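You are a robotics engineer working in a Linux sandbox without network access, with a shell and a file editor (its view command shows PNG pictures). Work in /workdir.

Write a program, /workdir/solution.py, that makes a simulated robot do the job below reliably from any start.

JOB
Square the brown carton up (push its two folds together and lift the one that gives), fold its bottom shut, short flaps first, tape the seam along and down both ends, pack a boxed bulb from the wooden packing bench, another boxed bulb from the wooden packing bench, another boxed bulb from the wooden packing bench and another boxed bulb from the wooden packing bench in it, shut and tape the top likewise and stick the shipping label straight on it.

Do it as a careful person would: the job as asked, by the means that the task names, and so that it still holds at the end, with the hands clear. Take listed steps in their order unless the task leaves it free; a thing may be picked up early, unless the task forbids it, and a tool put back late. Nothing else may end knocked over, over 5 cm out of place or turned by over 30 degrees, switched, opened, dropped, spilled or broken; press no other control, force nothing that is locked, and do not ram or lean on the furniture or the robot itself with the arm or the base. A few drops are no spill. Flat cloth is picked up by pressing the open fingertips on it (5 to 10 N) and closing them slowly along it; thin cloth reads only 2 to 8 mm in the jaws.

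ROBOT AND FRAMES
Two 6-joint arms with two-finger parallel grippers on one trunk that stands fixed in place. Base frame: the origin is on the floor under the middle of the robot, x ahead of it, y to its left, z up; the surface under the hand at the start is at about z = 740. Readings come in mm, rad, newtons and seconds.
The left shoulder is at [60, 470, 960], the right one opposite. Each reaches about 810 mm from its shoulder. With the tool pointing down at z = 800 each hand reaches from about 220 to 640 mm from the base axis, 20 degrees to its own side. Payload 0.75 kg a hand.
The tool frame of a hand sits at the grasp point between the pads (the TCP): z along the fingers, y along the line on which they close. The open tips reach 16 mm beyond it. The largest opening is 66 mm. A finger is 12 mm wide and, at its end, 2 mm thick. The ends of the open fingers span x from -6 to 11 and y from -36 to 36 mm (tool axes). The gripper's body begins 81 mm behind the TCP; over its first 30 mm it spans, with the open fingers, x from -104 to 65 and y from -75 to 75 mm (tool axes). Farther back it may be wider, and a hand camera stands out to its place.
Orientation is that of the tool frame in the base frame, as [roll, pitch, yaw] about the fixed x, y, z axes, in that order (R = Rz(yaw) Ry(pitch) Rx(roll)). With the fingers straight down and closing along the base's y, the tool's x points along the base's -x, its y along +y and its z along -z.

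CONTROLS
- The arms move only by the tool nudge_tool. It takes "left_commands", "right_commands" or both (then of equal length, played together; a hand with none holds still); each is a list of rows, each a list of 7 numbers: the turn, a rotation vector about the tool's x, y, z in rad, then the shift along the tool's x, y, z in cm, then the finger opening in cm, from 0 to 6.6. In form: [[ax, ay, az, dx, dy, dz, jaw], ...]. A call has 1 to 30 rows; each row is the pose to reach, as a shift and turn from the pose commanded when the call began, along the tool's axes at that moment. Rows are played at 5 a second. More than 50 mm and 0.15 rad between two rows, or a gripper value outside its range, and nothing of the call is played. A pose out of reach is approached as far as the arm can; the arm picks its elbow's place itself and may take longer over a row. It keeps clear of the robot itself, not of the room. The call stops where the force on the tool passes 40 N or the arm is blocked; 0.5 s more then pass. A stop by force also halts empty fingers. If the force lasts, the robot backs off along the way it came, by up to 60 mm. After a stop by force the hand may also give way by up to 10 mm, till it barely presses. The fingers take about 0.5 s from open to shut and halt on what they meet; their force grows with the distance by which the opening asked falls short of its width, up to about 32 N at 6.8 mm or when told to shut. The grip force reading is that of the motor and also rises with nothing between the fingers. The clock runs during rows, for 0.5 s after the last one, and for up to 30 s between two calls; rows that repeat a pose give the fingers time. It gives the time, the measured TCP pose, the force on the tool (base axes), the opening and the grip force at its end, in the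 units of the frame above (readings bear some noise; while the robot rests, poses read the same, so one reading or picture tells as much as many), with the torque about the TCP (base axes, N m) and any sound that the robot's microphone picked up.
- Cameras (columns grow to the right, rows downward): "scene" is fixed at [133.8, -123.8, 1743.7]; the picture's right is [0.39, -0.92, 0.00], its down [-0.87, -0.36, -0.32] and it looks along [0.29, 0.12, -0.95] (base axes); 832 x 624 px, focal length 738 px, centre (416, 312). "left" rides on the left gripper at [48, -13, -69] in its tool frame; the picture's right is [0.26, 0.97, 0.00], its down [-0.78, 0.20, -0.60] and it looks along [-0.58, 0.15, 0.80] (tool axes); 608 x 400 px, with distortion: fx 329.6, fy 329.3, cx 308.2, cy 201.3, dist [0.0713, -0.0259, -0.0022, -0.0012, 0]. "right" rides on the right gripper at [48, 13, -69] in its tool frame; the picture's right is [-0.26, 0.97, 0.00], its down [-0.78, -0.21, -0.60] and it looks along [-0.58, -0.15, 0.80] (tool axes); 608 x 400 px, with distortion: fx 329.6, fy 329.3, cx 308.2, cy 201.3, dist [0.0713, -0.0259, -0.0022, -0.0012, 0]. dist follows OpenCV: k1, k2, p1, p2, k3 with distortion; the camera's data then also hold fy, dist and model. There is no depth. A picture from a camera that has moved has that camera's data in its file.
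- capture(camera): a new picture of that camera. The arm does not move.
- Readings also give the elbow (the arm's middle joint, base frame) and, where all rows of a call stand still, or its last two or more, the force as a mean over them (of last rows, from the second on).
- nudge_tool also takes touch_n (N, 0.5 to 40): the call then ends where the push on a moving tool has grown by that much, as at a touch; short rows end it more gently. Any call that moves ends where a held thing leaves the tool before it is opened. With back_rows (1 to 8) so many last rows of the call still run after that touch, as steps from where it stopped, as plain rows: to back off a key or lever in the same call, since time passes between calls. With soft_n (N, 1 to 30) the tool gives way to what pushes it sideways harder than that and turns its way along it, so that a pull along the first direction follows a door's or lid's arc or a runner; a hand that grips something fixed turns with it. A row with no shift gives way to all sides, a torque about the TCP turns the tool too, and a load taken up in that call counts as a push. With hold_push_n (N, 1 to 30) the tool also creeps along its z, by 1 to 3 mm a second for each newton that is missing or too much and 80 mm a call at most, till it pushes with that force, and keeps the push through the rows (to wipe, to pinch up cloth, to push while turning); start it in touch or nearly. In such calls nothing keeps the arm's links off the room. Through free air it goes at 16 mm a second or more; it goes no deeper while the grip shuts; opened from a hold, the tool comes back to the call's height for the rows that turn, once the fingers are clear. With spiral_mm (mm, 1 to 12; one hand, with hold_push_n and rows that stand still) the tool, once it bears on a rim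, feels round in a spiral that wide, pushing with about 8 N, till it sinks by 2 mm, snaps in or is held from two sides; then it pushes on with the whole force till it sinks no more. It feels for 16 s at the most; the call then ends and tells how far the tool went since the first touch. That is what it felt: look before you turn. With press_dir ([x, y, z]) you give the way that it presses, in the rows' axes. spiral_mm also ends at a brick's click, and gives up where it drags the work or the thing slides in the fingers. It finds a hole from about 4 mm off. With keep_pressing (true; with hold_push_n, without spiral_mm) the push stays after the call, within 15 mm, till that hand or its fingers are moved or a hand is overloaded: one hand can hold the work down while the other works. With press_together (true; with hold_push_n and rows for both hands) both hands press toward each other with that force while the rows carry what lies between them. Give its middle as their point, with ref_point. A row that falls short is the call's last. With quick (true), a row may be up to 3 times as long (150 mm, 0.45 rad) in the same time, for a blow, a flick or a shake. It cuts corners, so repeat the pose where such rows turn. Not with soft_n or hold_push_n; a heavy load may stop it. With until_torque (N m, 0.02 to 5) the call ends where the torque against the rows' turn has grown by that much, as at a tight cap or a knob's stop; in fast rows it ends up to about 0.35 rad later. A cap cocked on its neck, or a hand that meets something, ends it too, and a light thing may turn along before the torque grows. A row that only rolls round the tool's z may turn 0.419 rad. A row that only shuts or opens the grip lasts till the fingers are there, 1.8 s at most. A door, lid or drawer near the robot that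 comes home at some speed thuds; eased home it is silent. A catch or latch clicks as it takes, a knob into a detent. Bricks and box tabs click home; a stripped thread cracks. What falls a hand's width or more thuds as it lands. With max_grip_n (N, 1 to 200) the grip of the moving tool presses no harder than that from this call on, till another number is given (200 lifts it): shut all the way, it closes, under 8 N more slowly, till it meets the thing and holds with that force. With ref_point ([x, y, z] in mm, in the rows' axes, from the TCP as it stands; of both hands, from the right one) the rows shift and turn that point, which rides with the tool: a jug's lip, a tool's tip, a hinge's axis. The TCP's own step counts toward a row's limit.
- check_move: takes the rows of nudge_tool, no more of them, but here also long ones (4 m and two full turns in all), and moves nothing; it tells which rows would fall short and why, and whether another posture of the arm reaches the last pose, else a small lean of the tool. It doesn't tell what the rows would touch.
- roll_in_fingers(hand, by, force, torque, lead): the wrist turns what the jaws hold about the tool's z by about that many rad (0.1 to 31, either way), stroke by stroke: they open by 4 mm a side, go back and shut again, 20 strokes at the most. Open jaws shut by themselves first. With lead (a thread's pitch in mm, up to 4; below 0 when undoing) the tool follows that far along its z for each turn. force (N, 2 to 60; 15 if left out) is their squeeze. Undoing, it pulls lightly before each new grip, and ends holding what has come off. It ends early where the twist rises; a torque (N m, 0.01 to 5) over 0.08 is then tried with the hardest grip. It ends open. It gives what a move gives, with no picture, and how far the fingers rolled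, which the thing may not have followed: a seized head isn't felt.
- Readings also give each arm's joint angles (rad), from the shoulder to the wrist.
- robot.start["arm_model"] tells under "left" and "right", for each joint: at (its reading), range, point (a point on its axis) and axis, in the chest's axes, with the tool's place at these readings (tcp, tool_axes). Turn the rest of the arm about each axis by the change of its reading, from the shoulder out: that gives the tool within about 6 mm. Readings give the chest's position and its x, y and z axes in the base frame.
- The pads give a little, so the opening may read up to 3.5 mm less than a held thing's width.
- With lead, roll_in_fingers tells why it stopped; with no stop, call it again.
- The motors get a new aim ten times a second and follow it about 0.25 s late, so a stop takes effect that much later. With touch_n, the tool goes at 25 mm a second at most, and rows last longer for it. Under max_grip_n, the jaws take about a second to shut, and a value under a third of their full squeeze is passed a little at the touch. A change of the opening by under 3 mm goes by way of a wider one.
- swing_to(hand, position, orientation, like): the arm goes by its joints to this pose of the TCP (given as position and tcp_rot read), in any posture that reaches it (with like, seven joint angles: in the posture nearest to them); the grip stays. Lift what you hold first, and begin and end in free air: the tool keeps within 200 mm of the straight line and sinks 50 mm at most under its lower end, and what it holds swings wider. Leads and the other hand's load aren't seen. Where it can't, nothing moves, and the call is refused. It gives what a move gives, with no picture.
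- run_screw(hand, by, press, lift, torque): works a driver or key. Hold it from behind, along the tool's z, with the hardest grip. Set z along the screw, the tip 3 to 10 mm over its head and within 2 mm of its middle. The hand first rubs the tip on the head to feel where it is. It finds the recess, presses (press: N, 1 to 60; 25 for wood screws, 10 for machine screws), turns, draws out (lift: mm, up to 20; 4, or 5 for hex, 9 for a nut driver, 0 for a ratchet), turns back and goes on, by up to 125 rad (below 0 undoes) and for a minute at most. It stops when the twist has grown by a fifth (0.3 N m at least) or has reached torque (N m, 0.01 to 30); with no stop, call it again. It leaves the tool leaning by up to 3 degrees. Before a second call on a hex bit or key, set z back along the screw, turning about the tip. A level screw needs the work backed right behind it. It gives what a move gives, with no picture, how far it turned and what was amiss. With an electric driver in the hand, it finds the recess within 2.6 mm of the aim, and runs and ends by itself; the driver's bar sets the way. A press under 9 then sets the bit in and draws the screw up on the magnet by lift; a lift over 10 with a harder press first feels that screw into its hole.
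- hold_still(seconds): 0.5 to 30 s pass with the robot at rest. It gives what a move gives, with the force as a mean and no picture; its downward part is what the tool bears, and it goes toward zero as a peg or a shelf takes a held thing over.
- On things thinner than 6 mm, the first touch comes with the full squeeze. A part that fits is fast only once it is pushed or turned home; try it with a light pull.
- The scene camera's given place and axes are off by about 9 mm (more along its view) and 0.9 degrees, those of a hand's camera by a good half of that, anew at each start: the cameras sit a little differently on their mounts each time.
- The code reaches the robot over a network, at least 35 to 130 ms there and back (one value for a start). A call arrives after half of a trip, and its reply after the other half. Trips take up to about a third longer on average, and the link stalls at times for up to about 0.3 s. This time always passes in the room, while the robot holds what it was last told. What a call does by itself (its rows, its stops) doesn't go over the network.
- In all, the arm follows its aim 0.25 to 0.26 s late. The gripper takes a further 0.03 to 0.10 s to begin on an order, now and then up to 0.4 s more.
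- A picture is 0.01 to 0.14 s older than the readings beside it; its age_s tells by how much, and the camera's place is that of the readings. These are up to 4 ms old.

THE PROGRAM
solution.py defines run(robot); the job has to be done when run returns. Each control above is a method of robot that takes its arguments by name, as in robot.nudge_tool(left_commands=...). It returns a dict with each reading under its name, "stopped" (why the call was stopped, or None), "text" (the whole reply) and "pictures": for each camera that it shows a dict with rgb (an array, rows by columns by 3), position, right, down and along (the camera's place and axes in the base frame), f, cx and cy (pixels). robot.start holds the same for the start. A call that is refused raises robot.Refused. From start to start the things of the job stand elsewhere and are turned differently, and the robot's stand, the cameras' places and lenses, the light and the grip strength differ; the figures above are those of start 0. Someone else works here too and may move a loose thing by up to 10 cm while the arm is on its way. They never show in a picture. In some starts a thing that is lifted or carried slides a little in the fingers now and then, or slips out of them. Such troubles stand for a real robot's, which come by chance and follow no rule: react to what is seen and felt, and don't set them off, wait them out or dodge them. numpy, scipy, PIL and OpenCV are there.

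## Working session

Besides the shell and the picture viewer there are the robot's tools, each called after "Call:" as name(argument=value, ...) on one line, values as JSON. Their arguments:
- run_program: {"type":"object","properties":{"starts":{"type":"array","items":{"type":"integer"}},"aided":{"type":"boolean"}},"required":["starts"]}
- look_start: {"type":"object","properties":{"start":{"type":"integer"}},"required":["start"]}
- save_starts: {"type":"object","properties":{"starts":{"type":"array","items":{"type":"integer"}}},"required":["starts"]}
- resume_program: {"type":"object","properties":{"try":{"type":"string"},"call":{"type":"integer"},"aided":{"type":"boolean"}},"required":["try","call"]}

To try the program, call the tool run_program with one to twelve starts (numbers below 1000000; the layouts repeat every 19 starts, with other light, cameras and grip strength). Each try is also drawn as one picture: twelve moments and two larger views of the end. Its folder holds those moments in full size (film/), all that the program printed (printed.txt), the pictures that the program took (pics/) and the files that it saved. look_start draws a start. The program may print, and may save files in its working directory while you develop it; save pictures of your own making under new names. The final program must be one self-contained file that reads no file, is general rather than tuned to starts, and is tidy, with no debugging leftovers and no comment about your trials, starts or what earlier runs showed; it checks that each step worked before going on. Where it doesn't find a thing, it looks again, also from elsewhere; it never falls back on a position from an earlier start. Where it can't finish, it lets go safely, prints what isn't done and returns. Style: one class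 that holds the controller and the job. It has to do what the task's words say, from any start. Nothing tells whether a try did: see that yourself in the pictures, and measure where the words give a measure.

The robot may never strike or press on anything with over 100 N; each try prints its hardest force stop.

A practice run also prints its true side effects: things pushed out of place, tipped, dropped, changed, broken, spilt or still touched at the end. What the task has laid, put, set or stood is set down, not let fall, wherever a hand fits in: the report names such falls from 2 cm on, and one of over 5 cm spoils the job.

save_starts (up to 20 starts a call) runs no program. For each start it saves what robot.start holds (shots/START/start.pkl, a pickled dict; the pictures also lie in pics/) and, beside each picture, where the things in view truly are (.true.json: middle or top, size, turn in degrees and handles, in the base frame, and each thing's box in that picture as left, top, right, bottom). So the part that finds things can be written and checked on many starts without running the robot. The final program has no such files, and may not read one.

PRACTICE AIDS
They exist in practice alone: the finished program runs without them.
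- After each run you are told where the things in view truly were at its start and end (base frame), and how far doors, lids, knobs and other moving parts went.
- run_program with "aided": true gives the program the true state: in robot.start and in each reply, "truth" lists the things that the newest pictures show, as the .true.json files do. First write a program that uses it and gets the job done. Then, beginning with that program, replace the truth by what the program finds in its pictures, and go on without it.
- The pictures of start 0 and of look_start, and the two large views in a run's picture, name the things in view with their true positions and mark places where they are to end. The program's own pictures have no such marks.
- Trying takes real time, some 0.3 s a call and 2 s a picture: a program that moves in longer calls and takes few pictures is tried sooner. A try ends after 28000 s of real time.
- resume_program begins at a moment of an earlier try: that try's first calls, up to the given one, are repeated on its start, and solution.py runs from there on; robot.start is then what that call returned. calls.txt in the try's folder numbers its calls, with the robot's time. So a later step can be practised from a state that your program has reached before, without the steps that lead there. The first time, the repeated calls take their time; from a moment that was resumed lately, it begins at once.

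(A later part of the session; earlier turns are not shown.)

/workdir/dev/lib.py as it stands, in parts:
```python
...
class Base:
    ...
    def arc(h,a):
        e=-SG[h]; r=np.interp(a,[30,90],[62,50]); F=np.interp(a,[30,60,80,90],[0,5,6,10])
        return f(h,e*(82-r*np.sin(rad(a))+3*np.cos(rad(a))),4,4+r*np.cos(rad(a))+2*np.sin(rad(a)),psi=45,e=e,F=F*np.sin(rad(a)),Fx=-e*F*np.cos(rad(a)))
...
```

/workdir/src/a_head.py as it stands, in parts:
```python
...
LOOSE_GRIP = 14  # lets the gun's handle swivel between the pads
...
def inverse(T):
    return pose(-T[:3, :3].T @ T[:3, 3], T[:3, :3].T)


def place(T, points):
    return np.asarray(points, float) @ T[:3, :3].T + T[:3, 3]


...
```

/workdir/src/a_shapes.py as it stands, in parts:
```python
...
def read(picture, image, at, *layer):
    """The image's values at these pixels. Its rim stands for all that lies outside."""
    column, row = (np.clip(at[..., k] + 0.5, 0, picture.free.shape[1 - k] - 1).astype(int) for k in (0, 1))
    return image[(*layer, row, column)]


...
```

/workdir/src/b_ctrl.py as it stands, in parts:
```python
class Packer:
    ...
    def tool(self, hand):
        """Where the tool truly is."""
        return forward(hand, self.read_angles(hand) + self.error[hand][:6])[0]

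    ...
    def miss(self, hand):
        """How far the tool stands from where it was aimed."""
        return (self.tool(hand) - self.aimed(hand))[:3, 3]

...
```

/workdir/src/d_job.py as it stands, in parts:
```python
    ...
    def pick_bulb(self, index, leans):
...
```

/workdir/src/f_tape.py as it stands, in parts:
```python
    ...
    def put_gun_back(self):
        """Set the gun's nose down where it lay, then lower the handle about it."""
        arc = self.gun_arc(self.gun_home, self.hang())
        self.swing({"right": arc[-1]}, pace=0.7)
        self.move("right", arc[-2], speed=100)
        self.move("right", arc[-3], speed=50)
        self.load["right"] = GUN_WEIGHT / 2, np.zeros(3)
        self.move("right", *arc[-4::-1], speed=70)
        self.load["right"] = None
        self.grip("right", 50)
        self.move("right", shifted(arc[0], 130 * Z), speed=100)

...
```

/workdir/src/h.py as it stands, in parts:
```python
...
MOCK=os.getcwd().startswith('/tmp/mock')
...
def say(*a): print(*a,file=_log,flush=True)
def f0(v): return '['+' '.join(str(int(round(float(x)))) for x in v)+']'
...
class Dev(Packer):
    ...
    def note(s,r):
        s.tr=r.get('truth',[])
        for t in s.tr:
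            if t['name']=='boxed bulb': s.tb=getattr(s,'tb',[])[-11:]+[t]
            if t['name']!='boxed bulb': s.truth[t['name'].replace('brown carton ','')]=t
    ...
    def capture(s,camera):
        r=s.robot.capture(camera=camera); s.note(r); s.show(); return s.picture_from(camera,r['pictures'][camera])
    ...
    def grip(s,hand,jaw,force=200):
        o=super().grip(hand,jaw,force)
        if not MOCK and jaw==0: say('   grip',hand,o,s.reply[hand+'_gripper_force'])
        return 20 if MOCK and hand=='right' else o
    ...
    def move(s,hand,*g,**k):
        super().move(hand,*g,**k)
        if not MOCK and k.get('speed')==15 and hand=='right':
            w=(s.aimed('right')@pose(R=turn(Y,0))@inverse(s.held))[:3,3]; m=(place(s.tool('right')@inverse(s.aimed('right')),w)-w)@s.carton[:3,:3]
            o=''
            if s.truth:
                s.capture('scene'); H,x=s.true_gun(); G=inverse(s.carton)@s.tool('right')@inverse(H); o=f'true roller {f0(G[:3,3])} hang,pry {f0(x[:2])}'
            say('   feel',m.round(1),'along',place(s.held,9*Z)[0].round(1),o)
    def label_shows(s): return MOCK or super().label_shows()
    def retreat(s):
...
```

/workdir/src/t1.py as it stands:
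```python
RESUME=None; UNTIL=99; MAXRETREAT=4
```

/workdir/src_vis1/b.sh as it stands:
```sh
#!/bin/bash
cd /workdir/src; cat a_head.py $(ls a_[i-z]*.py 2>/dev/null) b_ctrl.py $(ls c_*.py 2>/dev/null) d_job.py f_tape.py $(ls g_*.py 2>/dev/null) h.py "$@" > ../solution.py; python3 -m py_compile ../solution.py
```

View /tmp/m.png

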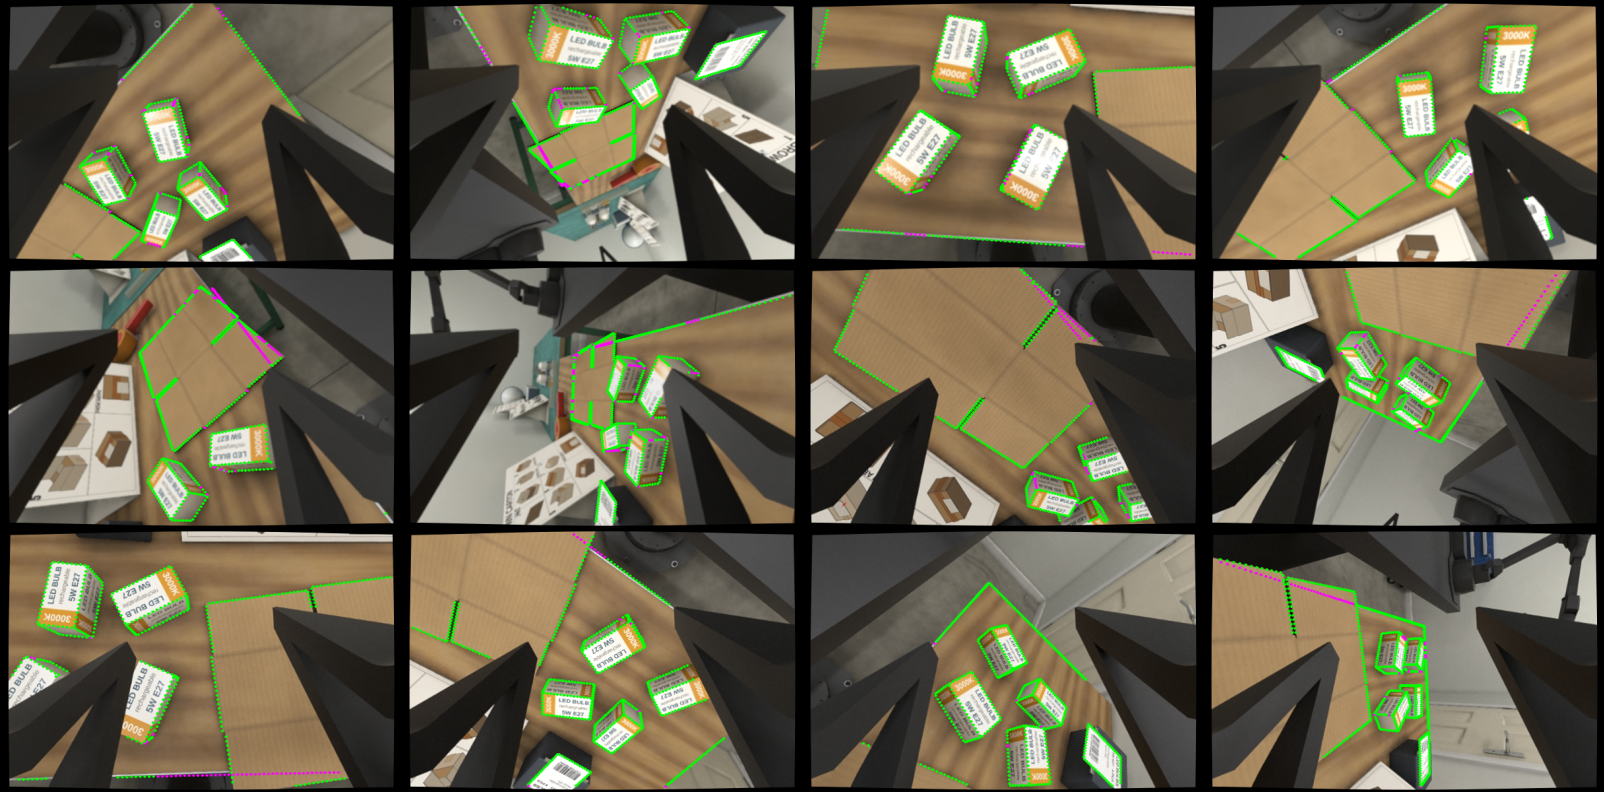

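```bash
cd /workdir/src; python3 - <<'E'
exec(open('/dev/stdin').read()) if 0 else None
open('/workdir/dev/sub.py','w').write('''def sub(f,*pairs):
    s=open('/workdir/src/'+f).read()
    for a,b in pairs:
        assert s.count(a)==1,(f,a,s.count(a)); s=s.replace(a,b)
    open('/workdir/src/'+f,'w').write(s)
''')
exec(open('/workdir/dev/sub.py').read())
sub('f_tape.py',('''        self.move("right", arc[-3], speed=50)
''','''        self.move("right", arc[-3], speed=50)
        self.grip("right", 0, LOOSE_GRIP)
'''))
sub('h.py',('''    def label_shows(s)''','''    def pick_bulb(s,*a): s._hold=super().pick_bulb(*a); return s._hold
    def release_bulb(s,jaw):
        if s.truth and not MOCK and hasattr(s,'_hold'):
            s.note(s.robot.capture(camera='left')); B=s.tool('left')@inverse(s._hold); t=min((t for t in s.tr if t['name']=='boxed bulb'),key=lambda t:np.linalg.norm(t['centre']-B[:3,3]),default=None)
            if t: say('   held bulb',f0(place(inverse(B),t['centre'])),'tilt',t.get('tilt'),'miss',f0(s.miss('left')))
        super().release_bulb(jaw)
    def label_shows(s)'''))
E
./b.sh t1.py; python3 ../dev/mock.py 10 | tail -1
```

```text
mock done 364 calls 1046 s
```

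Call:
run_program(starts=[2,4,5,7,8,11,12,13,15,18,25,35], aided=true)

```text
start 2: the program did not end by itself; ended at 102 s after 58 calls; force stops 0; side effects: none; picture: runs/081_start2/film.png
truly, at the start (base frame, mm): brown carton middle [418.0, -231.0, 742.0], turned -100.0 degrees; boxed bulb middle [461.0, 110.0, 764.0], turned 14.0 degrees; brown carton inside top [369.0, -222.0, 823.0], turned -100.0 degrees; boxed bulb middle [470.0, 24.0, 764.0], turned -4.0 degrees; boxed bulb middle [340.0, 5.0, 764.0], turned 12.0 degrees; boxed bulb middle [347.0, 136.0, 764.0], turned 22.0 degrees; shipping label middle [609.0, 80.0, 815.0], turned -104.0 degrees; brown carton left bottom flap middle [334.0, -175.0, 748.0], turned to 0.0 degrees (shut 90.0, open 0.0); brown carton front bottom flap middle [323.0, -214.0, 742.0], turned to 0.0 degrees (shut 90.0, open 0.0); brown carton left wall middle [425.0, -192.0, 748.0], turned to 2.0 degrees (shut 90.0, open 0.0); brown carton back bottom flap middle [294.0, -371.0, 751.0], turned to 0.0 degrees (shut 90.0, open 0.0); brown carton left top flap middle [516.0, -209.0, 748.0], turned to 0.0 degrees (shut 90.0, open 0.0); brown carton front top flap middle [513.0, -249.0, 742.0], turned to 0.0 degrees (shut 90.0, open 0.0); brown carton back wall middle [389.0, -389.0, 751.0], turned to 178.0 degrees (shut 90.0, open 0.0); label feeder middle [634.0, 73.0, 777.0], turned -104.0 degrees; brown carton back top flap middle [484.0, -406.0, 751.0], turned to 0.0 degrees (shut 90.0, open 0.0)
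truly, at the end (base frame, mm): brown carton middle [418.0, -231.0, 742.0], turned -100.0 degrees; boxed bulb middle [461.0, 110.0, 764.0], turned 14.0 degrees; brown carton inside top [369.0, -222.0, 823.0], turned -100.0 degrees; boxed bulb middle [470.0, 24.0, 764.0], turned -4.0 degrees; boxed bulb middle [340.0, 5.0, 764.0], turned 12.0 degrees; boxed bulb middle [347.0, 136.0, 764.0], turned 22.0 degrees; shipping label middle [609.0, 80.0, 815.0], turned -104.0 degrees; brown carton back bottom flap middle [294.0, -371.0, 751.0], turned to 0.0 degrees (shut 90.0, open 0.0); brown carton back wall middle [389.0, -389.0, 751.0], turned to 178.0 degrees (shut 90.0, open 0.0); brown carton back top flap middle [484.0, -406.0, 751.0], turned to 0.0 degrees (shut 90.0, open 0.0); brown carton front bottom flap middle [323.0, -214.0, 742.0], turned to 0.0 degrees (shut 90.0, open 0.0); brown carton left bottom flap middle [334.0, -175.0, 748.0], turned to 0.0 degrees (shut 90.0, open 0.0); brown carton left wall middle [425.0, -192.0, 748.0], turned to 2.0 degrees (shut 90.0, open 0.0); brown carton front top flap middle [513.0, -249.0, 742.0], turned to 0.0 degrees (shut 90.0, open 0.0); red tape gun middle [525.0, -589.0, 769.0], turned -14.0 degrees; brown carton left top flap middle [516.0, -209.0, 748.0], turned to 0.0 degrees (shut 90.0, open 0.0)
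truly, parts that move: brown carton left bottom flap turns from 90 (shut) to 0 (open) degrees: 0 at the start, 0 to 0 on the way, 0 at the end; brown carton front bottom flap turns from 90 (shut) to 0 (open) degrees: 0 at the start, 0 to 0 on the way, 0 at the end; brown carton left wall turns from 90 (shut) to 0 (open) degrees: 2 at the start, 2 to 2 on the way, 2 at the end; brown carton back bottom flap turns from 90 (shut) to 0 (open) degrees: 0 at the start, 0 to 0 on the way, 0 at the end; brown carton left top flap turns from 90 (shut) to 0 (open) degrees: 0 at the start, 0 to 0 on the way, 0 at the end; brown carton front top flap turns from 90 (shut) to 0 (open) degrees: 0 at the start, 0 to 0 on the way, 0 at the end; brown carton back wall turns from 90 (shut) to 0 (open) degrees: 178 at the start, 178 to 178 on the way, 178 at the end; brown carton back top flap turns from 90 (shut) to 0 (open) degrees: 0 at the start, 0 to 0 on the way, 0 at the end

start 4: the program ran to its end; ended at 453 s after 246 calls; force stops 0; side effects: none; picture: runs/081_start4/film.png
truly, at the start (base frame, mm): brown carton middle [390.0, -140.0, 742.0], turned -90.0 degrees; boxed bulb middle [464.0, 43.0, 764.0], turned -77.0 degrees; brown carton inside top [340.0, -140.0, 823.0], turned -90.0 degrees; boxed bulb middle [435.0, 164.0, 764.0], turned 5.0 degrees; boxed bulb middle [303.0, 70.0, 764.0], turned 3.0 degrees; boxed bulb middle [309.0, 165.0, 764.0], turned -4.0 degrees; shipping label middle [575.0, 115.0, 815.0], turned -90.0 degrees; brown carton left wall middle [390.0, -100.0, 748.0], turned to 2.0 degrees (shut 90.0, open 0.0); brown carton front top flap middle [486.0, -140.0, 742.0], turned to 0.0 degrees (shut 90.0, open 0.0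); brown carton back wall middle [390.0, -300.0, 751.0], turned to 178.0 degrees (shut 90.0, open 0.0); brown carton left top flap middle [482.0, -100.0, 748.0], turned to 0.0 degrees (shut 90.0, open 0.0); brown carton front bottom flap middle [294.0, -140.0, 742.0], turned to 0.0 degrees (shut 90.0, open 0.0); brown carton left bottom flap middle [298.0, -100.0, 748.0], turned to 0.0 degrees (shut 90.0, open 0.0); brown carton back top flap middle [486.0, -300.0, 751.0], turned to 0.0 degrees (shut 90.0, open 0.0); brown carton back bottom flap middle [294.0, -300.0, 751.0], turned to 0.0 degrees (shut 90.0, open 0.0); carton leaflet middle [642.0, -190.0, 873.0], turned -90.0 degrees
truly, at the end (base frame, mm): brown carton middle [320.0, 9.0, 860.0], turned -91.0 degrees; boxed bulb middle [281.0, 345.0, 764.0], turned 90.0 degrees; brown carton inside top [369.0, 9.0, 942.0], turned -91.0 degrees; boxed bulb middle [354.0, 342.0, 764.0], turned 90.0 degrees; boxed bulb middle [429.0, 341.0, 764.0], turned 90.0 degrees; boxed bulb middle [499.0, 337.0, 764.0], turned -90.0 degrees; shipping label middle [575.0, 115.0, 815.0], turned -90.0 degrees; brown carton left bottom flap middle [350.0, 129.0, 980.0], turned to 1.3 degrees (shut 90.0, open 0.0); red tape gun middle [424.0, -548.0, 769.0], turned 5.0 degrees; brown carton left wall middle [394.0, 130.0, 898.0], turned to 89.5 degrees (shut 90.0, open 0.0); brown carton right bottom flap middle [347.0, -114.0, 980.0], turned to -1.1 degrees (shut 90.0, open 0.0); brown carton right wall middle [391.0, -114.0, 898.0], turned to 89.5 degrees (shut 90.0, open 0.0); brown carton left top flap middle [437.0, 124.0, 817.0], turned to 7.8 degrees (shut 90.0, open 0.0); brown carton right top flap middle [434.0, -114.0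, 817.0], turned to -0.0 degrees (shut 90.0, open 0.0); brown carton front bottom flap middle [275.0, 10.0, 945.0], turned to 1.2 degrees (shut 90.0, open 0.0); brown carton back bottom flap middle [419.0, 7.0, 1022.0], turned to 0.0 degrees (shut 90.0, open 0.0)
truly, parts that move: brown carton left wall turns from 90 (shut) to 0 (open) degrees: 2 at the start, 2 to 135 on the way, 89.5 at the end; brown carton front top flap turns from 90 (shut) to 0 (open) degrees: 0 at the start, 0 to 2.4 on the way, 2.4 at the end; brown carton back wall turns from 90 (shut) to 0 (open) degrees: 178 at the start, 45 to 178 on the way, 90.5 at the end; brown carton left top flap turns from 90 (shut) to 0 (open) degrees: 0 at the start, 0 to 8 on the way, 7.8 at the end; brown carton front bottom flap turns from 90 (shut) to 0 (open) degrees: 0 at the start, 0 to 3.5 on the way, 1.2 at the end; brown carton left bottom flap turns from 90 (shut) to 0 (open) degrees: 0 at the start, 0 to 1.4 on the way, 1.3 at the end; brown carton back top flap turns from 90 (shut) to 0 (open) degrees: 0 at the start, -14.3 to 0 on the way, -1.3 at the end; brown carton back bottom flap turns from 90 (shut) to 0 (open) degrees: 0 at the start, 0 to 0 on the way, 0 at the end
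Trying to stand the carton on end: it is not to be seen
Trying to stand the carton on end: it is not to be seen
Trying to stand the carton on end: it is not to be seen
Trying to stand the carton on end: it is not to be seen

start 5: the program ran to its end; ended at 1477 s after 639 calls; force stops 0; side effects: none; picture: runs/081_start5/film.png
truly, at the start (base frame, mm): brown carton middle [429.0, -100.0, 742.0], turned -107.0 degrees; boxed bulb middle [351.0, 260.0, 764.0], turned 4.0 degrees; brown carton inside top [382.0, -85.0, 823.0], turned -107.0 degrees; boxed bulb middle [476.0, 115.0, 764.0], turned -175.0 degrees; boxed bulb middle [342.0, 146.0, 764.0], turned 3.0 degrees; boxed bulb middle [512.0, 252.0, 764.0], turned -21.0 degrees; shipping label middle [642.0, 151.0, 815.0], turned -85.0 degrees; brown carton left bottom flap middle [352.0, -34.0, 748.0], turned to 0.0 degrees (shut 90.0, open 0.0); brown carton front bottom flap middle [337.0, -72.0, 742.0], turned to 0.0 degrees (shut 90.0, open 0.0); brown carton left wall middle [441.0, -61.0, 748.0], turned to 2.0 degrees (shut 90.0, open 0.0); brown carton back bottom flap middle [291.0, -225.0, 751.0], turned to 0.0 degrees (shut 90.0, open 0.0); brown carton left top flap middle [529.0, -88.0, 748.0], turned to 0.0 degrees (shut 90.0, open 0.0); brown carton front top flap middle [521.0, -128.0, 742.0], turned to 0.0 degrees (shut 90.0, open 0.0); brown carton back wall middle [383.0, -253.0, 751.0], turned to 178.0 degrees (shut 90.0, open 0.0); brown carton back top flap middle [475.0, -281.0, 751.0], turned to 0.0 degrees (shut 90.0, open 0.0); carton leaflet middle [692.0, -140.0, 873.0], turned -90.0 degrees
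truly, at the end (base frame, mm): brown carton middle [450.0, -149.0, 797.0], turned -43.0 degrees; shipping label middle [419.0, -183.0, 855.0], turned -134.0 degrees; brown carton left top flap middle [335.0, -153.0, 849.0], turned to 90.0 degrees (shut 90.0, open 0.0); brown carton left wall middle [305.0, -125.0, 797.0], turned to 89.8 degrees (shut 90.0, open 0.0); brown carton right top flap middle [453.0, -264.0, 849.0], turned to 90.0 degrees (shut 90.0, open 0.0); brown carton back top flap middle [366.0, -238.0, 853.0], turned to 90.1 degrees (shut 90.0, open 0.0); brown carton front top flap middle [422.0, -178.0, 853.0], turned to 90.3 degrees (shut 90.0, open 0.0); brown carton back wall middle [338.0, -268.0, 797.0], turned to 90.2 degrees (shut 90.0, open 0.0); brown carton right wall middle [483.0, -292.0, 797.0], turned to 89.8 degrees (shut 90.0, open 0.0); red tape gun middle [567.0, -446.0, 769.0], turned 9.0 degrees; label feeder middle [668.0, 153.0, 777.0], turned -85.0 degrees
truly, parts that move: brown carton left bottom flap turns from 90 (shut) to 0 (open) degrees: 0 at the start, 0 to 96.1 on the way, 89.7 at the end; brown carton front bottom flap turns from 90 (shut) to 0 (open) degrees: 0 at the start, -1.4 to 90.3 on the way, 90 at the end; brown carton left wall turns from 90 (shut) to 0 (open) degrees: 2 at the start, 2 to 133.4 on the way, 89.8 at the end; brown carton back bottom flap turns from 90 (shut) to 0 (open) degrees: 0 at the start, -1.4 to 90.3 on the way, 90 at the end; brown carton left top flap turns from 90 (shut) to 0 (open) degrees: 0 at the start, 0 to 96.3 on the way, 90 at the end; brown carton front top flap turns from 90 (shut) to 0 (open) degrees: 0 at the start, -44.6 to 90.3 on the way, 90.3 at the end; brown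 carton back wall turns from 90 (shut) to 0 (open) degrees: 178 at the start, 46.6 to 178 on the way, 90.2 at the end; brown carton back top flap turns from 90 (shut) to 0 (open) degrees: 0 at the start, -40.3 to 90.3 on the way, 90.1 at the end
Trying to move the bulbs out of the way: the bulb is not in the fingers

start 7: the program did not end by itself; ended at 104 s after 58 calls; force stops 0; side effects: none; picture: runs/081_start7/film.png
truly, at the start (base frame, mm): brown carton middle [390.0, -126.0, 742.0], turned -103.0 degrees; boxed bulb middle [315.0, 192.0, 764.0], turned -4.0 degrees; brown carton inside top [342.0, -116.0, 823.0], turned -103.0 degrees; boxed bulb middle [428.0, 75.0, 764.0], turned -78.0 degrees; boxed bulb middle [317.0, 74.0, 764.0], turned -12.0 degrees; boxed bulb middle [434.0, 202.0, 764.0], turned 3.0 degrees; shipping label middle [562.0, 112.0, 815.0], turned -93.0 degrees; brown carton left bottom flap middle [309.0, -67.0, 748.0], turned to 0.0 degrees (shut 90.0, open 0.0); brown carton left wall middle [399.0, -87.0, 748.0], turned to 2.0 degrees (shut 90.0, open 0.0); brown carton front bottom flap middle [296.0, -105.0, 742.0], turned to 0.0 degrees (shut 90.0, open 0.0); brown carton left top flap middle [489.0, -108.0, 748.0], turned to 0.0 degrees (shut 90.0, open 0.0); brown carton front top flap middle [484.0, -148.0, 742.0], turned to 0.0 degrees (shut 90.0, open 0.0); brown carton back bottom flap middle [261.0, -261.0, 751.0], turned to 0.0 degrees (shut 90.0, open 0.0); brown carton back wall middle [355.0, -282.0, 751.0], turned to 178.0 degrees (shut 90.0, open 0.0); brown carton back top flap middle [449.0, -304.0, 751.0], turned to 0.0 degrees (shut 90.0, open 0.0); carton leaflet middle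 [647.0, -188.0, 873.0], turned -90.0 degrees
truly, at the end (base frame, mm): brown carton middle [390.0, -126.0, 742.0], turned -103.0 degrees; boxed bulb middle [315.0, 192.0, 764.0], turned -4.0 degrees; brown carton inside top [342.0, -116.0, 823.0], turned -103.0 degrees; boxed bulb middle [428.0, 75.0, 764.0], turned -78.0 degrees; boxed bulb middle [317.0, 74.0, 764.0], turned -12.0 degrees; boxed bulb middle [434.0, 202.0, 764.0], turned 3.0 degrees; shipping label middle [562.0, 112.0, 815.0], turned -93.0 degrees; brown carton right wall middle [346.0, -322.0, 745.0], turned to 2.0 degrees (shut 90.0, open 0.0); brown carton back wall middle [355.0, -282.0, 751.0], turned to 178.0 degrees (shut 90.0, open 0.0); brown carton back bottom flap middle [261.0, -261.0, 751.0], turned to 0.0 degrees (shut 90.0, open 0.0); brown carton right top flap middle [437.0, -342.0, 745.0], turned to -0.0 degrees (shut 90.0, open 0.0); brown carton back top flap middle [449.0, -304.0, 751.0], turned to 0.0 degrees (shut 90.0, open 0.0); red tape gun middle [498.0, -532.0, 769.0], turned -2.0 degrees; brown carton front bottom flap middle [296.0, -105.0, 742.0], turned to 0.0 degrees (shut 90.0, open 0.0); brown carton front top flap middle [484.0, -148.0, 742.0], turned to 0.0 degrees (shut 90.0, open 0.0); brown carton left wall middle [399.0, -87.0, 748.0], turned to 2.0 degrees (shut 90.0, open 0.0)
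truly, parts that move: brown carton left bottom flap turns from 90 (shut) to 0 (open) degrees: 0 at the start, 0 to 0 on the way, 0 at the end; brown carton left wall turns from 90 (shut) to 0 (open) degrees: 2 at the start, 2 to 2 on the way, 2 at the end; brown carton front bottom flap turns from 90 (shut) to 0 (open) degrees: 0 at the start, 0 to 0 on the way, 0 at the end; brown carton left top flap turns from 90 (shut) to 0 (open) degrees: 0 at the start, 0 to 0 on the way, 0 at the end; brown carton front top flap turns from 90 (shut) to 0 (open) degrees: 0 at the start, 0 to 0 on the way, 0 at the end; brown carton back bottom flap turns from 90 (shut) to 0 (open) degrees: 0 at the start, 0 to 0 on the way, 0 at the end; brown carton back wall turns from 90 (shut) to 0 (open) degrees: 178 at the start, 178 to 178 on the way, 178 at the end; brown carton back top flap turns from 90 (shut) to 0 (open) degrees: 0 at the start, 0 to 0 on the way, 0 at the end

start 8: the program ran to its end; ended at 1580 s after 755 calls; force stops 0; side effects: none; picture: runs/081_start8/film.png
truly, at the start (base frame, mm): brown carton middle [385.0, -109.0, 742.0], turned -82.0 degrees; boxed bulb middle [342.0, 121.0, 764.0], turned -4.0 degrees; brown carton inside top [336.0, -116.0, 823.0], turned -82.0 degrees; boxed bulb middle [462.0, 106.0, 764.0], turned 159.0 degrees; boxed bulb middle [369.0, 192.0, 764.0], turned 1.0 degrees; boxed bulb middle [562.0, 208.0, 764.0], turned 19.0 degrees; shipping label middle [678.0, 167.0, 815.0], turned -89.0 degrees; brown carton left wall middle [379.0, -69.0, 748.0], turned to 2.0 degrees (shut 90.0, open 0.0); brown carton left bottom flap middle [288.0, -82.0, 748.0], turned to 0.0 degrees (shut 90.0, open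 0.0); brown carton front bottom flap middle [290.0, -122.0, 742.0], turned to 0.0 degrees (shut 90.0, open 0.0); brown carton left top flap middle [471.0, -57.0, 748.0], turned to 0.0 degrees (shut 90.0, open 0.0); brown carton front top flap middle [480.0, -96.0, 742.0], turned to 0.0 degrees (shut 90.0, open 0.0); brown carton back wall middle [407.0, -268.0, 751.0], turned to 178.0 degrees (shut 90.0, open 0.0); brown carton back bottom flap middle [312.0, -281.0, 751.0], turned to 0.0 degrees (shut 90.0, open 0.0); brown carton back top flap middle [502.0, -254.0, 751.0], turned to 0.0 degrees (shut 90.0, open 0.0); carton leaflet middle [694.0, -125.0, 873.0], turned -90.0 degrees
truly, at the end (base frame, mm): brown carton middle [430.0, -168.0, 797.0], turned -44.0 degrees; shipping label middle [309.0, -35.0, 740.0], turned -14.0 degrees; label feeder middle [704.0, 168.0, 777.0], turned -89.0 degrees; brown carton right top flap middle [433.0, -284.0, 849.0], turned to 89.8 degrees (shut 90.0, open 0.0); red tape gun middle [487.0, -503.0, 769.0], turned -23.0 degrees; brown carton back top flap middle [346.0, -257.0, 853.0], turned to 89.9 degrees (shut 90.0, open 0.0); brown carton right wall middle [462.0, -312.0, 797.0], turned to 89.8 degrees (shut 90.0, open 0.0); brown carton back wall middle [317.0, -287.0, 798.0], turned to 90.2 degrees (shut 90.0, open 0.0); brown carton front top flap middle [402.0, -198.0, 853.0], turned to 90.1 degrees (shut 90.0, open 0.0); brown carton left top flap middle [315.0, -171.0, 849.0], turned to 89.8 degrees (shut 90.0, open 0.0); carton leaflet middle [638.0, -315.0, 873.0], turned -74.0 degrees
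truly, parts that move: brown carton left wall turns from 90 (shut) to 0 (open) degrees: 2 at the start, 2 to 132.7 on the way, 89.8 at the end; brown carton left bottom flap turns from 90 (shut) to 0 (open) degrees: 0 at the start, 0 to 96.1 on the way, 89.7 at the end; brown carton front bottom flap turns from 90 (shut) to 0 (open) degrees: 0 at the start, 0 to 90.3 on the way, 90 at the end; brown carton left top flap turns from 90 (shut) to 0 (open) degrees: 0 at the start, 0 to 96.2 on the way, 89.8 at the end; brown carton front top flap turns from 90 (shut) to 0 (open) degrees: 0 at the start, -41.2 to 90.3 on the way, 90.1 at the end; brown carton back wall turns from 90 (shut) to 0 (open) degrees: 178 at the start, 47.3 to 178 on the way, 90.2 at the end; brown carton back bottom flap turns from 90 (shut) to 0 (open) degrees: 0 at the start, 0 to 90.3 on the way, 90 at the end; brown carton back top flap turns from 90 (shut) to 0 (open) degrees: 0 at the start, -38.7 to 90.3 on the way, 89.9 at the end
Trying to pack bulb 3: it is not where it was
Trying to stick the label on: the carton is not where it was
Trying to stick the label on: it is not where it was
Trying to stick the label on: it is not where it was
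Trying to stick the label on: it is not where it was
ABORT SystemError('too many retreats')

start 11: the program ran to its end; ended at 1396 s after 632 calls; force stops 0; side effects: none; picture: runs/081_start11/film.png
truly, at the start (base frame, mm): brown carton middle [364.0, -122.0, 742.0], turned -74.0 degrees; boxed bulb middle [540.0, 179.0, 764.0], turned -13.0 degrees; brown carton inside top [316.0, -136.0, 823.0], turned -74.0 degrees; boxed bulb middle [335.0, 136.0, 764.0], turned 0.0 degrees; boxed bulb middle [330.0, 241.0, 764.0], turned 13.0 degrees; boxed bulb middle [494.0, 77.0, 764.0], turned 58.0 degrees; shipping label middle [645.0, 216.0, 815.0], turned -98.0 degrees; brown carton left bottom flap middle [264.0, -110.0, 748.0], turned to 0.0 degrees (shut 90.0, open 0.0); brown carton left wall middle [353.0, -84.0, 748.0], turned to 2.0 degrees (shut 90.0, open 0.0); brown carton front bottom flap middle [272.0, -150.0, 742.0], turned to 0.0 degrees (shut 90.0, open 0.0); label feeder middle [671.0, 212.0, 777.0], turned -98.0 degrees; brown carton left top flap middle [441.0, -58.0, 748.0], turned to 0.0 degrees (shut 90.0, open 0.0); brown carton front top flap middle [456.0, -95.0, 742.0], turned to 0.0 degrees (shut 90.0, open 0.0); brown carton back bottom flap middle [317.0, -303.0, 751.0], turned to 0.0 degrees (shut 90.0, open 0.0); brown carton back wall middle [409.0, -276.0, 751.0], turned to 178.0 degrees (shut 90.0, open 0.0); brown carton back top flap middle [502.0, -248.0, 751.0], turned to 0.0 degrees (shut 90.0, open 0.0)
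truly, at the end (base frame, mm): brown carton middle [523.0, -244.0, 797.0], turned -85.0 degrees; boxed bulb middle [490.0, -306.0, 771.0], turned 93.0 degrees; boxed bulb middle [479.0, -191.0, 771.0], turned -83.0 degrees; shipping label middle [645.0, 216.0, 815.0], turned -98.0 degrees; brown carton right wall middle [452.0, -373.0, 797.0], turned to 89.8 degrees (shut 90.0, open 0.0); brown carton left wall middle [430.0, -130.0, 797.0], turned to 89.8 degrees (shut 90.0, open 0.0); brown carton right top flap middle [448.0, -332.0, 851.0], turned to 87.2 degrees (shut 90.0, open 0.0); brown carton left top flap middle [434.0, -170.0, 851.0], turned to 87.1 degrees (shut 90.0, open 0.0); brown carton right bottom flap middle [448.0, -332.0, 745.0], turned to 89.7 degrees (shut 90.0, open 0.0); red tape gun middle [515.0, -528.0, 769.0], turned 23.0 degrees; brown carton back top flap middle [391.0, -256.0, 879.0], turned to 50.1 degrees (shut 90.0, open 0.0); brown carton front top flap middle [495.0, -246.0, 883.0], turned to 42.5 degrees (shut 90.0, open 0.0); brown carton back wall middle [360.0, -259.0, 797.0], turned to 90.2 degrees (shut 90.0, open 0.0); brown carton front bottom flap middle [482.0, -247.0, 742.0], turned to 90.0 degrees (shut 90.0, open 0.0); carton leaflet middle [698.0, -164.0, 873.0], turned -88.0 degrees; label feeder middle [671.0, 212.0, 777.0], turned -98.0 degrees
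truly, parts that move: brown carton left bottom flap turns from 90 (shut) to 0 (open) degrees: 0 at the start, 0 to 95.9 on the way, 89.7 at the end; brown carton left wall turns from 90 (shut) to 0 (open) degrees: 2 at the start, 2 to 132.4 on the way, 89.8 at the end; brown carton front bottom flap turns from 90 (shut) to 0 (open) degrees: 0 at the start, 0 to 90.3 on the way, 90 at the end; brown carton left top flap turns from 90 (shut) to 0 (open) degrees: 0 at the start, 0 to 96.3 on the way, 87.1 at the end; brown carton front top flap turns from 90 (shut) to 0 (open) degrees: 0 at the start, -45.4 to 90.3 on the way, 42.5 at the end; brown carton back bottom flap turns from 90 (shut) to 0 (open) degrees: 0 at the start, 0 to 90.3 on the way, 90 at the end; brown carton back wall turns from 90 (shut) to 0 (open) degrees: 178 at the start, 47.6 to 178 on the way, 90.2 at the end; brown carton back top flap turns from 90 (shut) to 0 (open) degrees: 0 at the start, -38.8 to 90.3 on the way, 50.1 at the end
Trying to move the bulbs out of the way: the bulb is not in the fingers
Trying to tape the top: the pictures show that it did not work
Trying to tape the top: a pose is out of reach
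Trying to tape the top: a pose is out of reach
Trying to tape the top: a pose is out of reach
ABORT SystemError('too many retreats')

start 12: the program ran to its end; ended at 721 s after 330 calls; force stops 0; side effects: tape gun on the floor; picture: runs/081_start12/film.png
truly, at the start (base frame, mm): brown carton middle [361.0, -160.0, 742.0], turned -74.0 degrees; boxed bulb middle [532.0, 24.0, 764.0], turned -5.0 degrees; brown carton inside top [313.0, -174.0, 823.0], turned -74.0 degrees; boxed bulb middle [382.0, 34.0, 764.0], turned -2.0 degrees; boxed bulb middle [364.0, 146.0, 764.0], turned -30.0 degrees; boxed bulb middle [488.0, 128.0, 764.0], turned 17.0 degrees; shipping label middle [629.0, 134.0, 815.0], turned -91.0 degrees; brown carton left wall middle [349.0, -121.0, 748.0], turned to 2.0 degrees (shut 90.0, open 0.0); brown carton left bottom flap middle [261.0, -147.0, 748.0], turned to 0.0 degrees (shut 90.0, open 0.0); brown carton front bottom flap middle [268.0, -187.0, 742.0], turned to 0.0 degrees (shut 90.0, open 0.0); brown carton left top flap middle [438.0, -95.0, 748.0], turned to 0.0 degrees (shut 90.0, open 0.0); brown carton front top flap middle [453.0, -133.0, 742.0], turned to 0.0 degrees (shut 90.0, open 0.0); brown carton back wall middle [406.0, -313.0, 751.0], turned to 178.0 degrees (shut 90.0, open 0.0); brown carton back bottom flap middle [313.0, -340.0, 751.0], turned to 0.0 degrees (shut 90.0, open 0.0); brown carton back top flap middle [498.0, -286.0, 751.0], turned to 0.0 degrees (shut 90.0, open 0.0); label feeder middle [655.0, 134.0, 777.0], turned -91.0 degrees
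truly, at the end (base frame, mm): brown carton middle [334.0, -274.0, 876.0], turned -44.0 degrees; boxed bulb middle [293.0, 285.0, 764.0], turned 90.0 degrees; brown carton inside top [391.0, -215.0, 926.0], turned -44.0 degrees; boxed bulb middle [345.0, 283.0, 764.0], turned 94.0 degrees; boxed bulb middle [395.0, 283.0, 764.0], turned 93.0 degrees; shipping label middle [629.0, 134.0, 815.0], turned -91.0 degrees; brown carton left bottom flap middle [333.0, -159.0, 930.0], turned to 87.1 degrees (shut 90.0, open 0.0); brown carton left wall middle [303.0, -130.0, 876.0], turned to 89.9 degrees (shut 90.0, open 0.0); brown carton back bottom flap middle [426.0, -178.0, 958.0], turned to 50.2 degrees (shut 90.0, open 0.0); brown carton back wall middle [448.0, -156.0, 876.0], turned to 90.1 degrees (shut 90.0, open 0.0); brown carton front bottom flap middle [356.0, -251.0, 958.0], turned to 50.2 degrees (shut 90.0, open 0.0); brown carton left top flap middle [303.0, -130.0, 784.0], turned to 0.0 degrees (shut 90.0, open 0.0); brown carton right bottom flap middle [450.0, -271.0, 930.0], turned to 87.1 degrees (shut 90.0, open 0.0); brown carton right wall middle [479.0, -299.0, 876.0], turned to 89.9 degrees (shut 90.0, open 0.0); brown carton back top flap middle [448.0, -156.0, 780.0], turned to -0.6 degrees (shut 90.0, open 0.0); brown carton front top flap middle [335.0, -273.0, 780.0], turned to 1.3 degrees (shut 90.0, open 0.0)
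truly, parts that move: brown carton left wall turns from 90 (shut) to 0 (open) degrees: 2 at the start, 2 to 132.2 on the way, 89.9 at the end; brown carton left bottom flap turns from 90 (shut) to 0 (open) degrees: 0 at the start, 0 to 96.2 on the way, 87.1 at the end; brown carton front bottom flap turns from 90 (shut) to 0 (open) degrees: 0 at the start, 0 to 90.3 on the way, 50.2 at the end; brown carton left top flap turns from 90 (shut) to 0 (open) degrees: 0 at the start, 0 to 0 on the way, 0 at the end; brown carton front top flap turns from 90 (shut) to 0 (open) degrees: 0 at the start, 0 to 2.9 on the way, 1.3 at the end; brown carton back wall turns from 90 (shut) to 0 (open) degrees: 178 at the start, 47.8 to 178 on the way, 90.1 at the end; brown carton back bottom flap turns from 90 (shut) to 0 (open) degrees: 0 at the start, 0 to 90.3 on the way, 50.2 at the end; brown carton back top flap turns from 90 (shut) to 0 (open) degrees: 0 at the start, -0.8 to 0.3 on the way, -0.6 at the end
Trying to move the bulbs out of the way: it is not where it was
Trying to tape the bottom: the arm was stopped
Trying to tape the bottom: the tape gun is not to be seen
Trying to tape the bottom: the tape gun is not to be seen
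Trying to tape the bottom: the tape gun is not to be seen
ABORT SystemError('too many retreats')

start 13: the program ran to its end; ended at 734 s after 335 calls; force stops 0; side effects: none; picture: runs/081_start13/film.png
truly, at the start (base frame, mm): brown carton middle [390.0, -117.0, 742.0], turned -80.0 degrees; boxed bulb middle [496.0, 71.0, 764.0], turned 21.0 degrees; brown carton inside top [341.0, -126.0, 823.0], turned -80.0 degrees; boxed bulb middle [340.0, 120.0, 764.0], turned 18.0 degrees; boxed bulb middle [337.0, 257.0, 764.0], turned -4.0 degrees; boxed bulb middle [521.0, 216.0, 764.0], turned 13.0 degrees; shipping label middle [631.0, 168.0, 815.0], turned -97.0 degrees; brown carton left wall middle [383.0, -78.0, 748.0], turned to 2.0 degrees (shut 90.0, open 0.0); brown carton left bottom flap middle [292.0, -94.0, 748.0], turned to 0.0 degrees (shut 90.0, open 0.0); brown carton front bottom flap middle [295.0, -134.0, 742.0], turned to 0.0 degrees (shut 90.0, open 0.0); brown carton left top flap middle [474.0, -62.0, 748.0], turned to 0.0 degrees (shut 90.0, open 0.0); brown carton front top flap middle [485.0, -101.0, 742.0], turned to 0.0 degrees (shut 90.0, open 0.0); brown carton back wall middle [418.0, -275.0, 751.0], turned to 178.0 degrees (shut 90.0, open 0.0); brown carton back bottom flap middle [323.0, -292.0, 751.0], turned to 0.0 degrees (shut 90.0, open 0.0); brown carton back top flap middle [513.0, -258.0, 751.0], turned to 0.0 degrees (shut 90.0, open 0.0); carton leaflet middle [692.0, -153.0, 873.0], turned -92.0 degrees
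truly, at the end (base frame, mm): brown carton middle [363.0, -295.0, 876.0], turned -38.0 degrees; boxed bulb middle [294.0, 383.0, 764.0], turned 90.0 degrees; brown carton inside top [414.0, -231.0, 926.0], turned -38.0 degrees; boxed bulb middle [367.0, 382.0, 764.0], turned 90.0 degrees; boxed bulb middle [441.0, 381.0, 764.0], turned 90.0 degrees; boxed bulb middle [514.0, 378.0, 764.0], turned 89.0 degrees; shipping label middle [631.0, 168.0, 815.0], turned -97.0 degrees; brown carton front bottom flap middle [388.0, -263.0, 932.0], turned to 90.2 degrees (shut 90.0, open 0.0); brown carton right bottom flap middle [477.0, -281.0, 928.0], turned to 89.9 degrees (shut 90.0, open 0.0); brown carton left bottom flap middle [350.0, -180.0, 928.0], turned to 89.9 degrees (shut 90.0, open 0.0); brown carton front top flap middle [363.0, -295.0, 780.0], turned to 0.9 degrees (shut 90.0, open 0.0); brown carton right wall middle [509.0, -306.0, 876.0], turned to 89.9 degrees (shut 90.0, open 0.0); brown carton back bottom flap middle [439.0, -198.0, 932.0], turned to 90.2 degrees (shut 90.0, open 0.0); brown carton left wall middle [318.0, -155.0, 876.0], turned to 89.9 degrees (shut 90.0, open 0.0); brown carton right top flap middle [509.0, -306.0, 784.0], turned to -0.0 degrees (shut 90.0, open 0.0); brown carton back wall middle [464.0, -167.0, 876.0], turned to 90.1 degrees (shut 90.0, open 0.0)
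truly, parts that move: brown carton left wall turns from 90 (shut) to 0 (open) degrees: 2 at the start, 2 to 133.3 on the way, 89.9 at the end; brown carton left bottom flap turns from 90 (shut) to 0 (open) degrees: 0 at the start, 0 to 95.8 on the way, 89.9 at the end; brown carton front bottom flap turns from 90 (shut) to 0 (open) degrees: 0 at the start, 0 to 90.3 on the way, 90.2 at the end; brown carton left top flap turns from 90 (shut) to 0 (open) degrees: 0 at the start, 0 to 0 on the way, 0 at the end; brown carton front top flap turns from 90 (shut) to 0 (open) degrees: 0 at the start, 0 to 2.6 on the way, 0.9 at the end; brown carton back wall turns from 90 (shut) to 0 (open) degrees: 178 at the start, 46.7 to 178 on the way, 90.1 at the end; brown carton back bottom flap turns from 90 (shut) to 0 (open) degrees: 0 at the start, 0 to 90.3 on the way, 90.2 at the end; brown carton back top flap turns from 90 (shut) to 0 (open) degrees: 0 at the start, -0.9 to 0.1 on the way, -0.5 at the end
Trying to turn the carton over: a pose is out of reach
Trying to turn the carton over: a pose is out of reach
Trying to turn the carton over: a pose is out of reach
Trying to turn the carton over: a pose is out of reach

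start 15: the program ran to its end; ended at 988 s after 463 calls; force stops 0; side effects: bulb carton back top is still touched; picture: runs/081_start15/film.png
truly, at the start (base frame, mm): brown carton middle [390.0, -140.0, 742.0], turned -90.0 degrees; boxed bulb middle [435.0, 164.0, 764.0], turned 5.0 degrees; brown carton inside top [340.0, -140.0, 823.0], turned -90.0 degrees; boxed bulb middle [450.0, 67.0, 764.0], turned -64.0 degrees; boxed bulb middle [309.0, 165.0, 764.0], turned -4.0 degrees; boxed bulb middle [303.0, 70.0, 764.0], turned 3.0 degrees; shipping label middle [575.0, 115.0, 815.0], turned -90.0 degrees; brown carton left bottom flap middle [298.0, -100.0, 748.0], turned to 0.0 degrees (shut 90.0, open 0.0); brown carton front bottom flap middle [294.0, -140.0, 742.0], turned to 0.0 degrees (shut 90.0, open 0.0); brown carton left wall middle [390.0, -100.0, 748.0], turned to 2.0 degrees (shut 90.0, open 0.0); brown carton back bottom flap middle [294.0, -300.0, 751.0], turned to 0.0 degrees (shut 90.0, open 0.0); brown carton left top flap middle [482.0, -100.0, 748.0], turned to 0.0 degrees (shut 90.0, open 0.0); brown carton back wall middle [390.0, -300.0, 751.0], turned to 178.0 degrees (shut 90.0, open 0.0); brown carton front top flap middle [486.0, -140.0, 742.0], turned to 0.0 degrees (shut 90.0, open 0.0); brown carton back top flap middle [486.0, -300.0, 751.0], turned to 0.0 degrees (shut 90.0, open 0.0); label feeder middle [601.0, 115.0, 777.0], turned -90.0 degrees
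truly, at the end (base frame, mm): brown carton middle [380.0, 42.0, 912.0], turned -94.0 degrees; boxed bulb middle [279.0, 344.0, 764.0], turned 90.0 degrees; boxed bulb middle [354.0, 338.0, 764.0], turned -90.0 degrees; boxed bulb middle [426.0, 342.0, 764.0], turned 90.0 degrees; boxed bulb middle [499.0, 337.0, 764.0], turned -93.0 degrees; shipping label middle [575.0, 115.0, 815.0], turned -90.0 degrees; brown carton left top flap middle [270.0, 166.0, 882.0], turned to 8.7 degrees (shut 90.0, open 0.0); brown carton front top flap middle [295.0, 48.0, 957.0], turned to 0.1 degrees (shut 90.0, open 0.0); brown carton right top flap middle [251.0, -70.0, 882.0], turned to -0.0 degrees (shut 90.0, open 0.0); brown carton left wall middle [352.0, 166.0, 840.0], turned to 89.9 degrees (shut 90.0, open 0.0); brown carton right wall middle [333.0, -77.0, 840.0], turned to 89.9 degrees (shut 90.0, open 0.0); brown carton front bottom flap middle [411.0, 40.0, 851.0], turned to 89.9 degrees (shut 90.0, open 0.0); brown carton right bottom flap middle [382.0, -40.0, 816.0], turned to 89.7 degrees (shut 90.0, open 0.0); brown carton back top flap middle [219.0, 54.0, 811.0], turned to -0.8 degrees (shut 90.0, open 0.0); brown carton back wall middle [305.0, 48.0, 767.0], turned to 90.1 degrees (shut 90.0, open 0.0); brown carton back bottom flap middle [373.0, 42.0, 777.0], turned to 89.7 degrees (shut 90.0, open 0.0)
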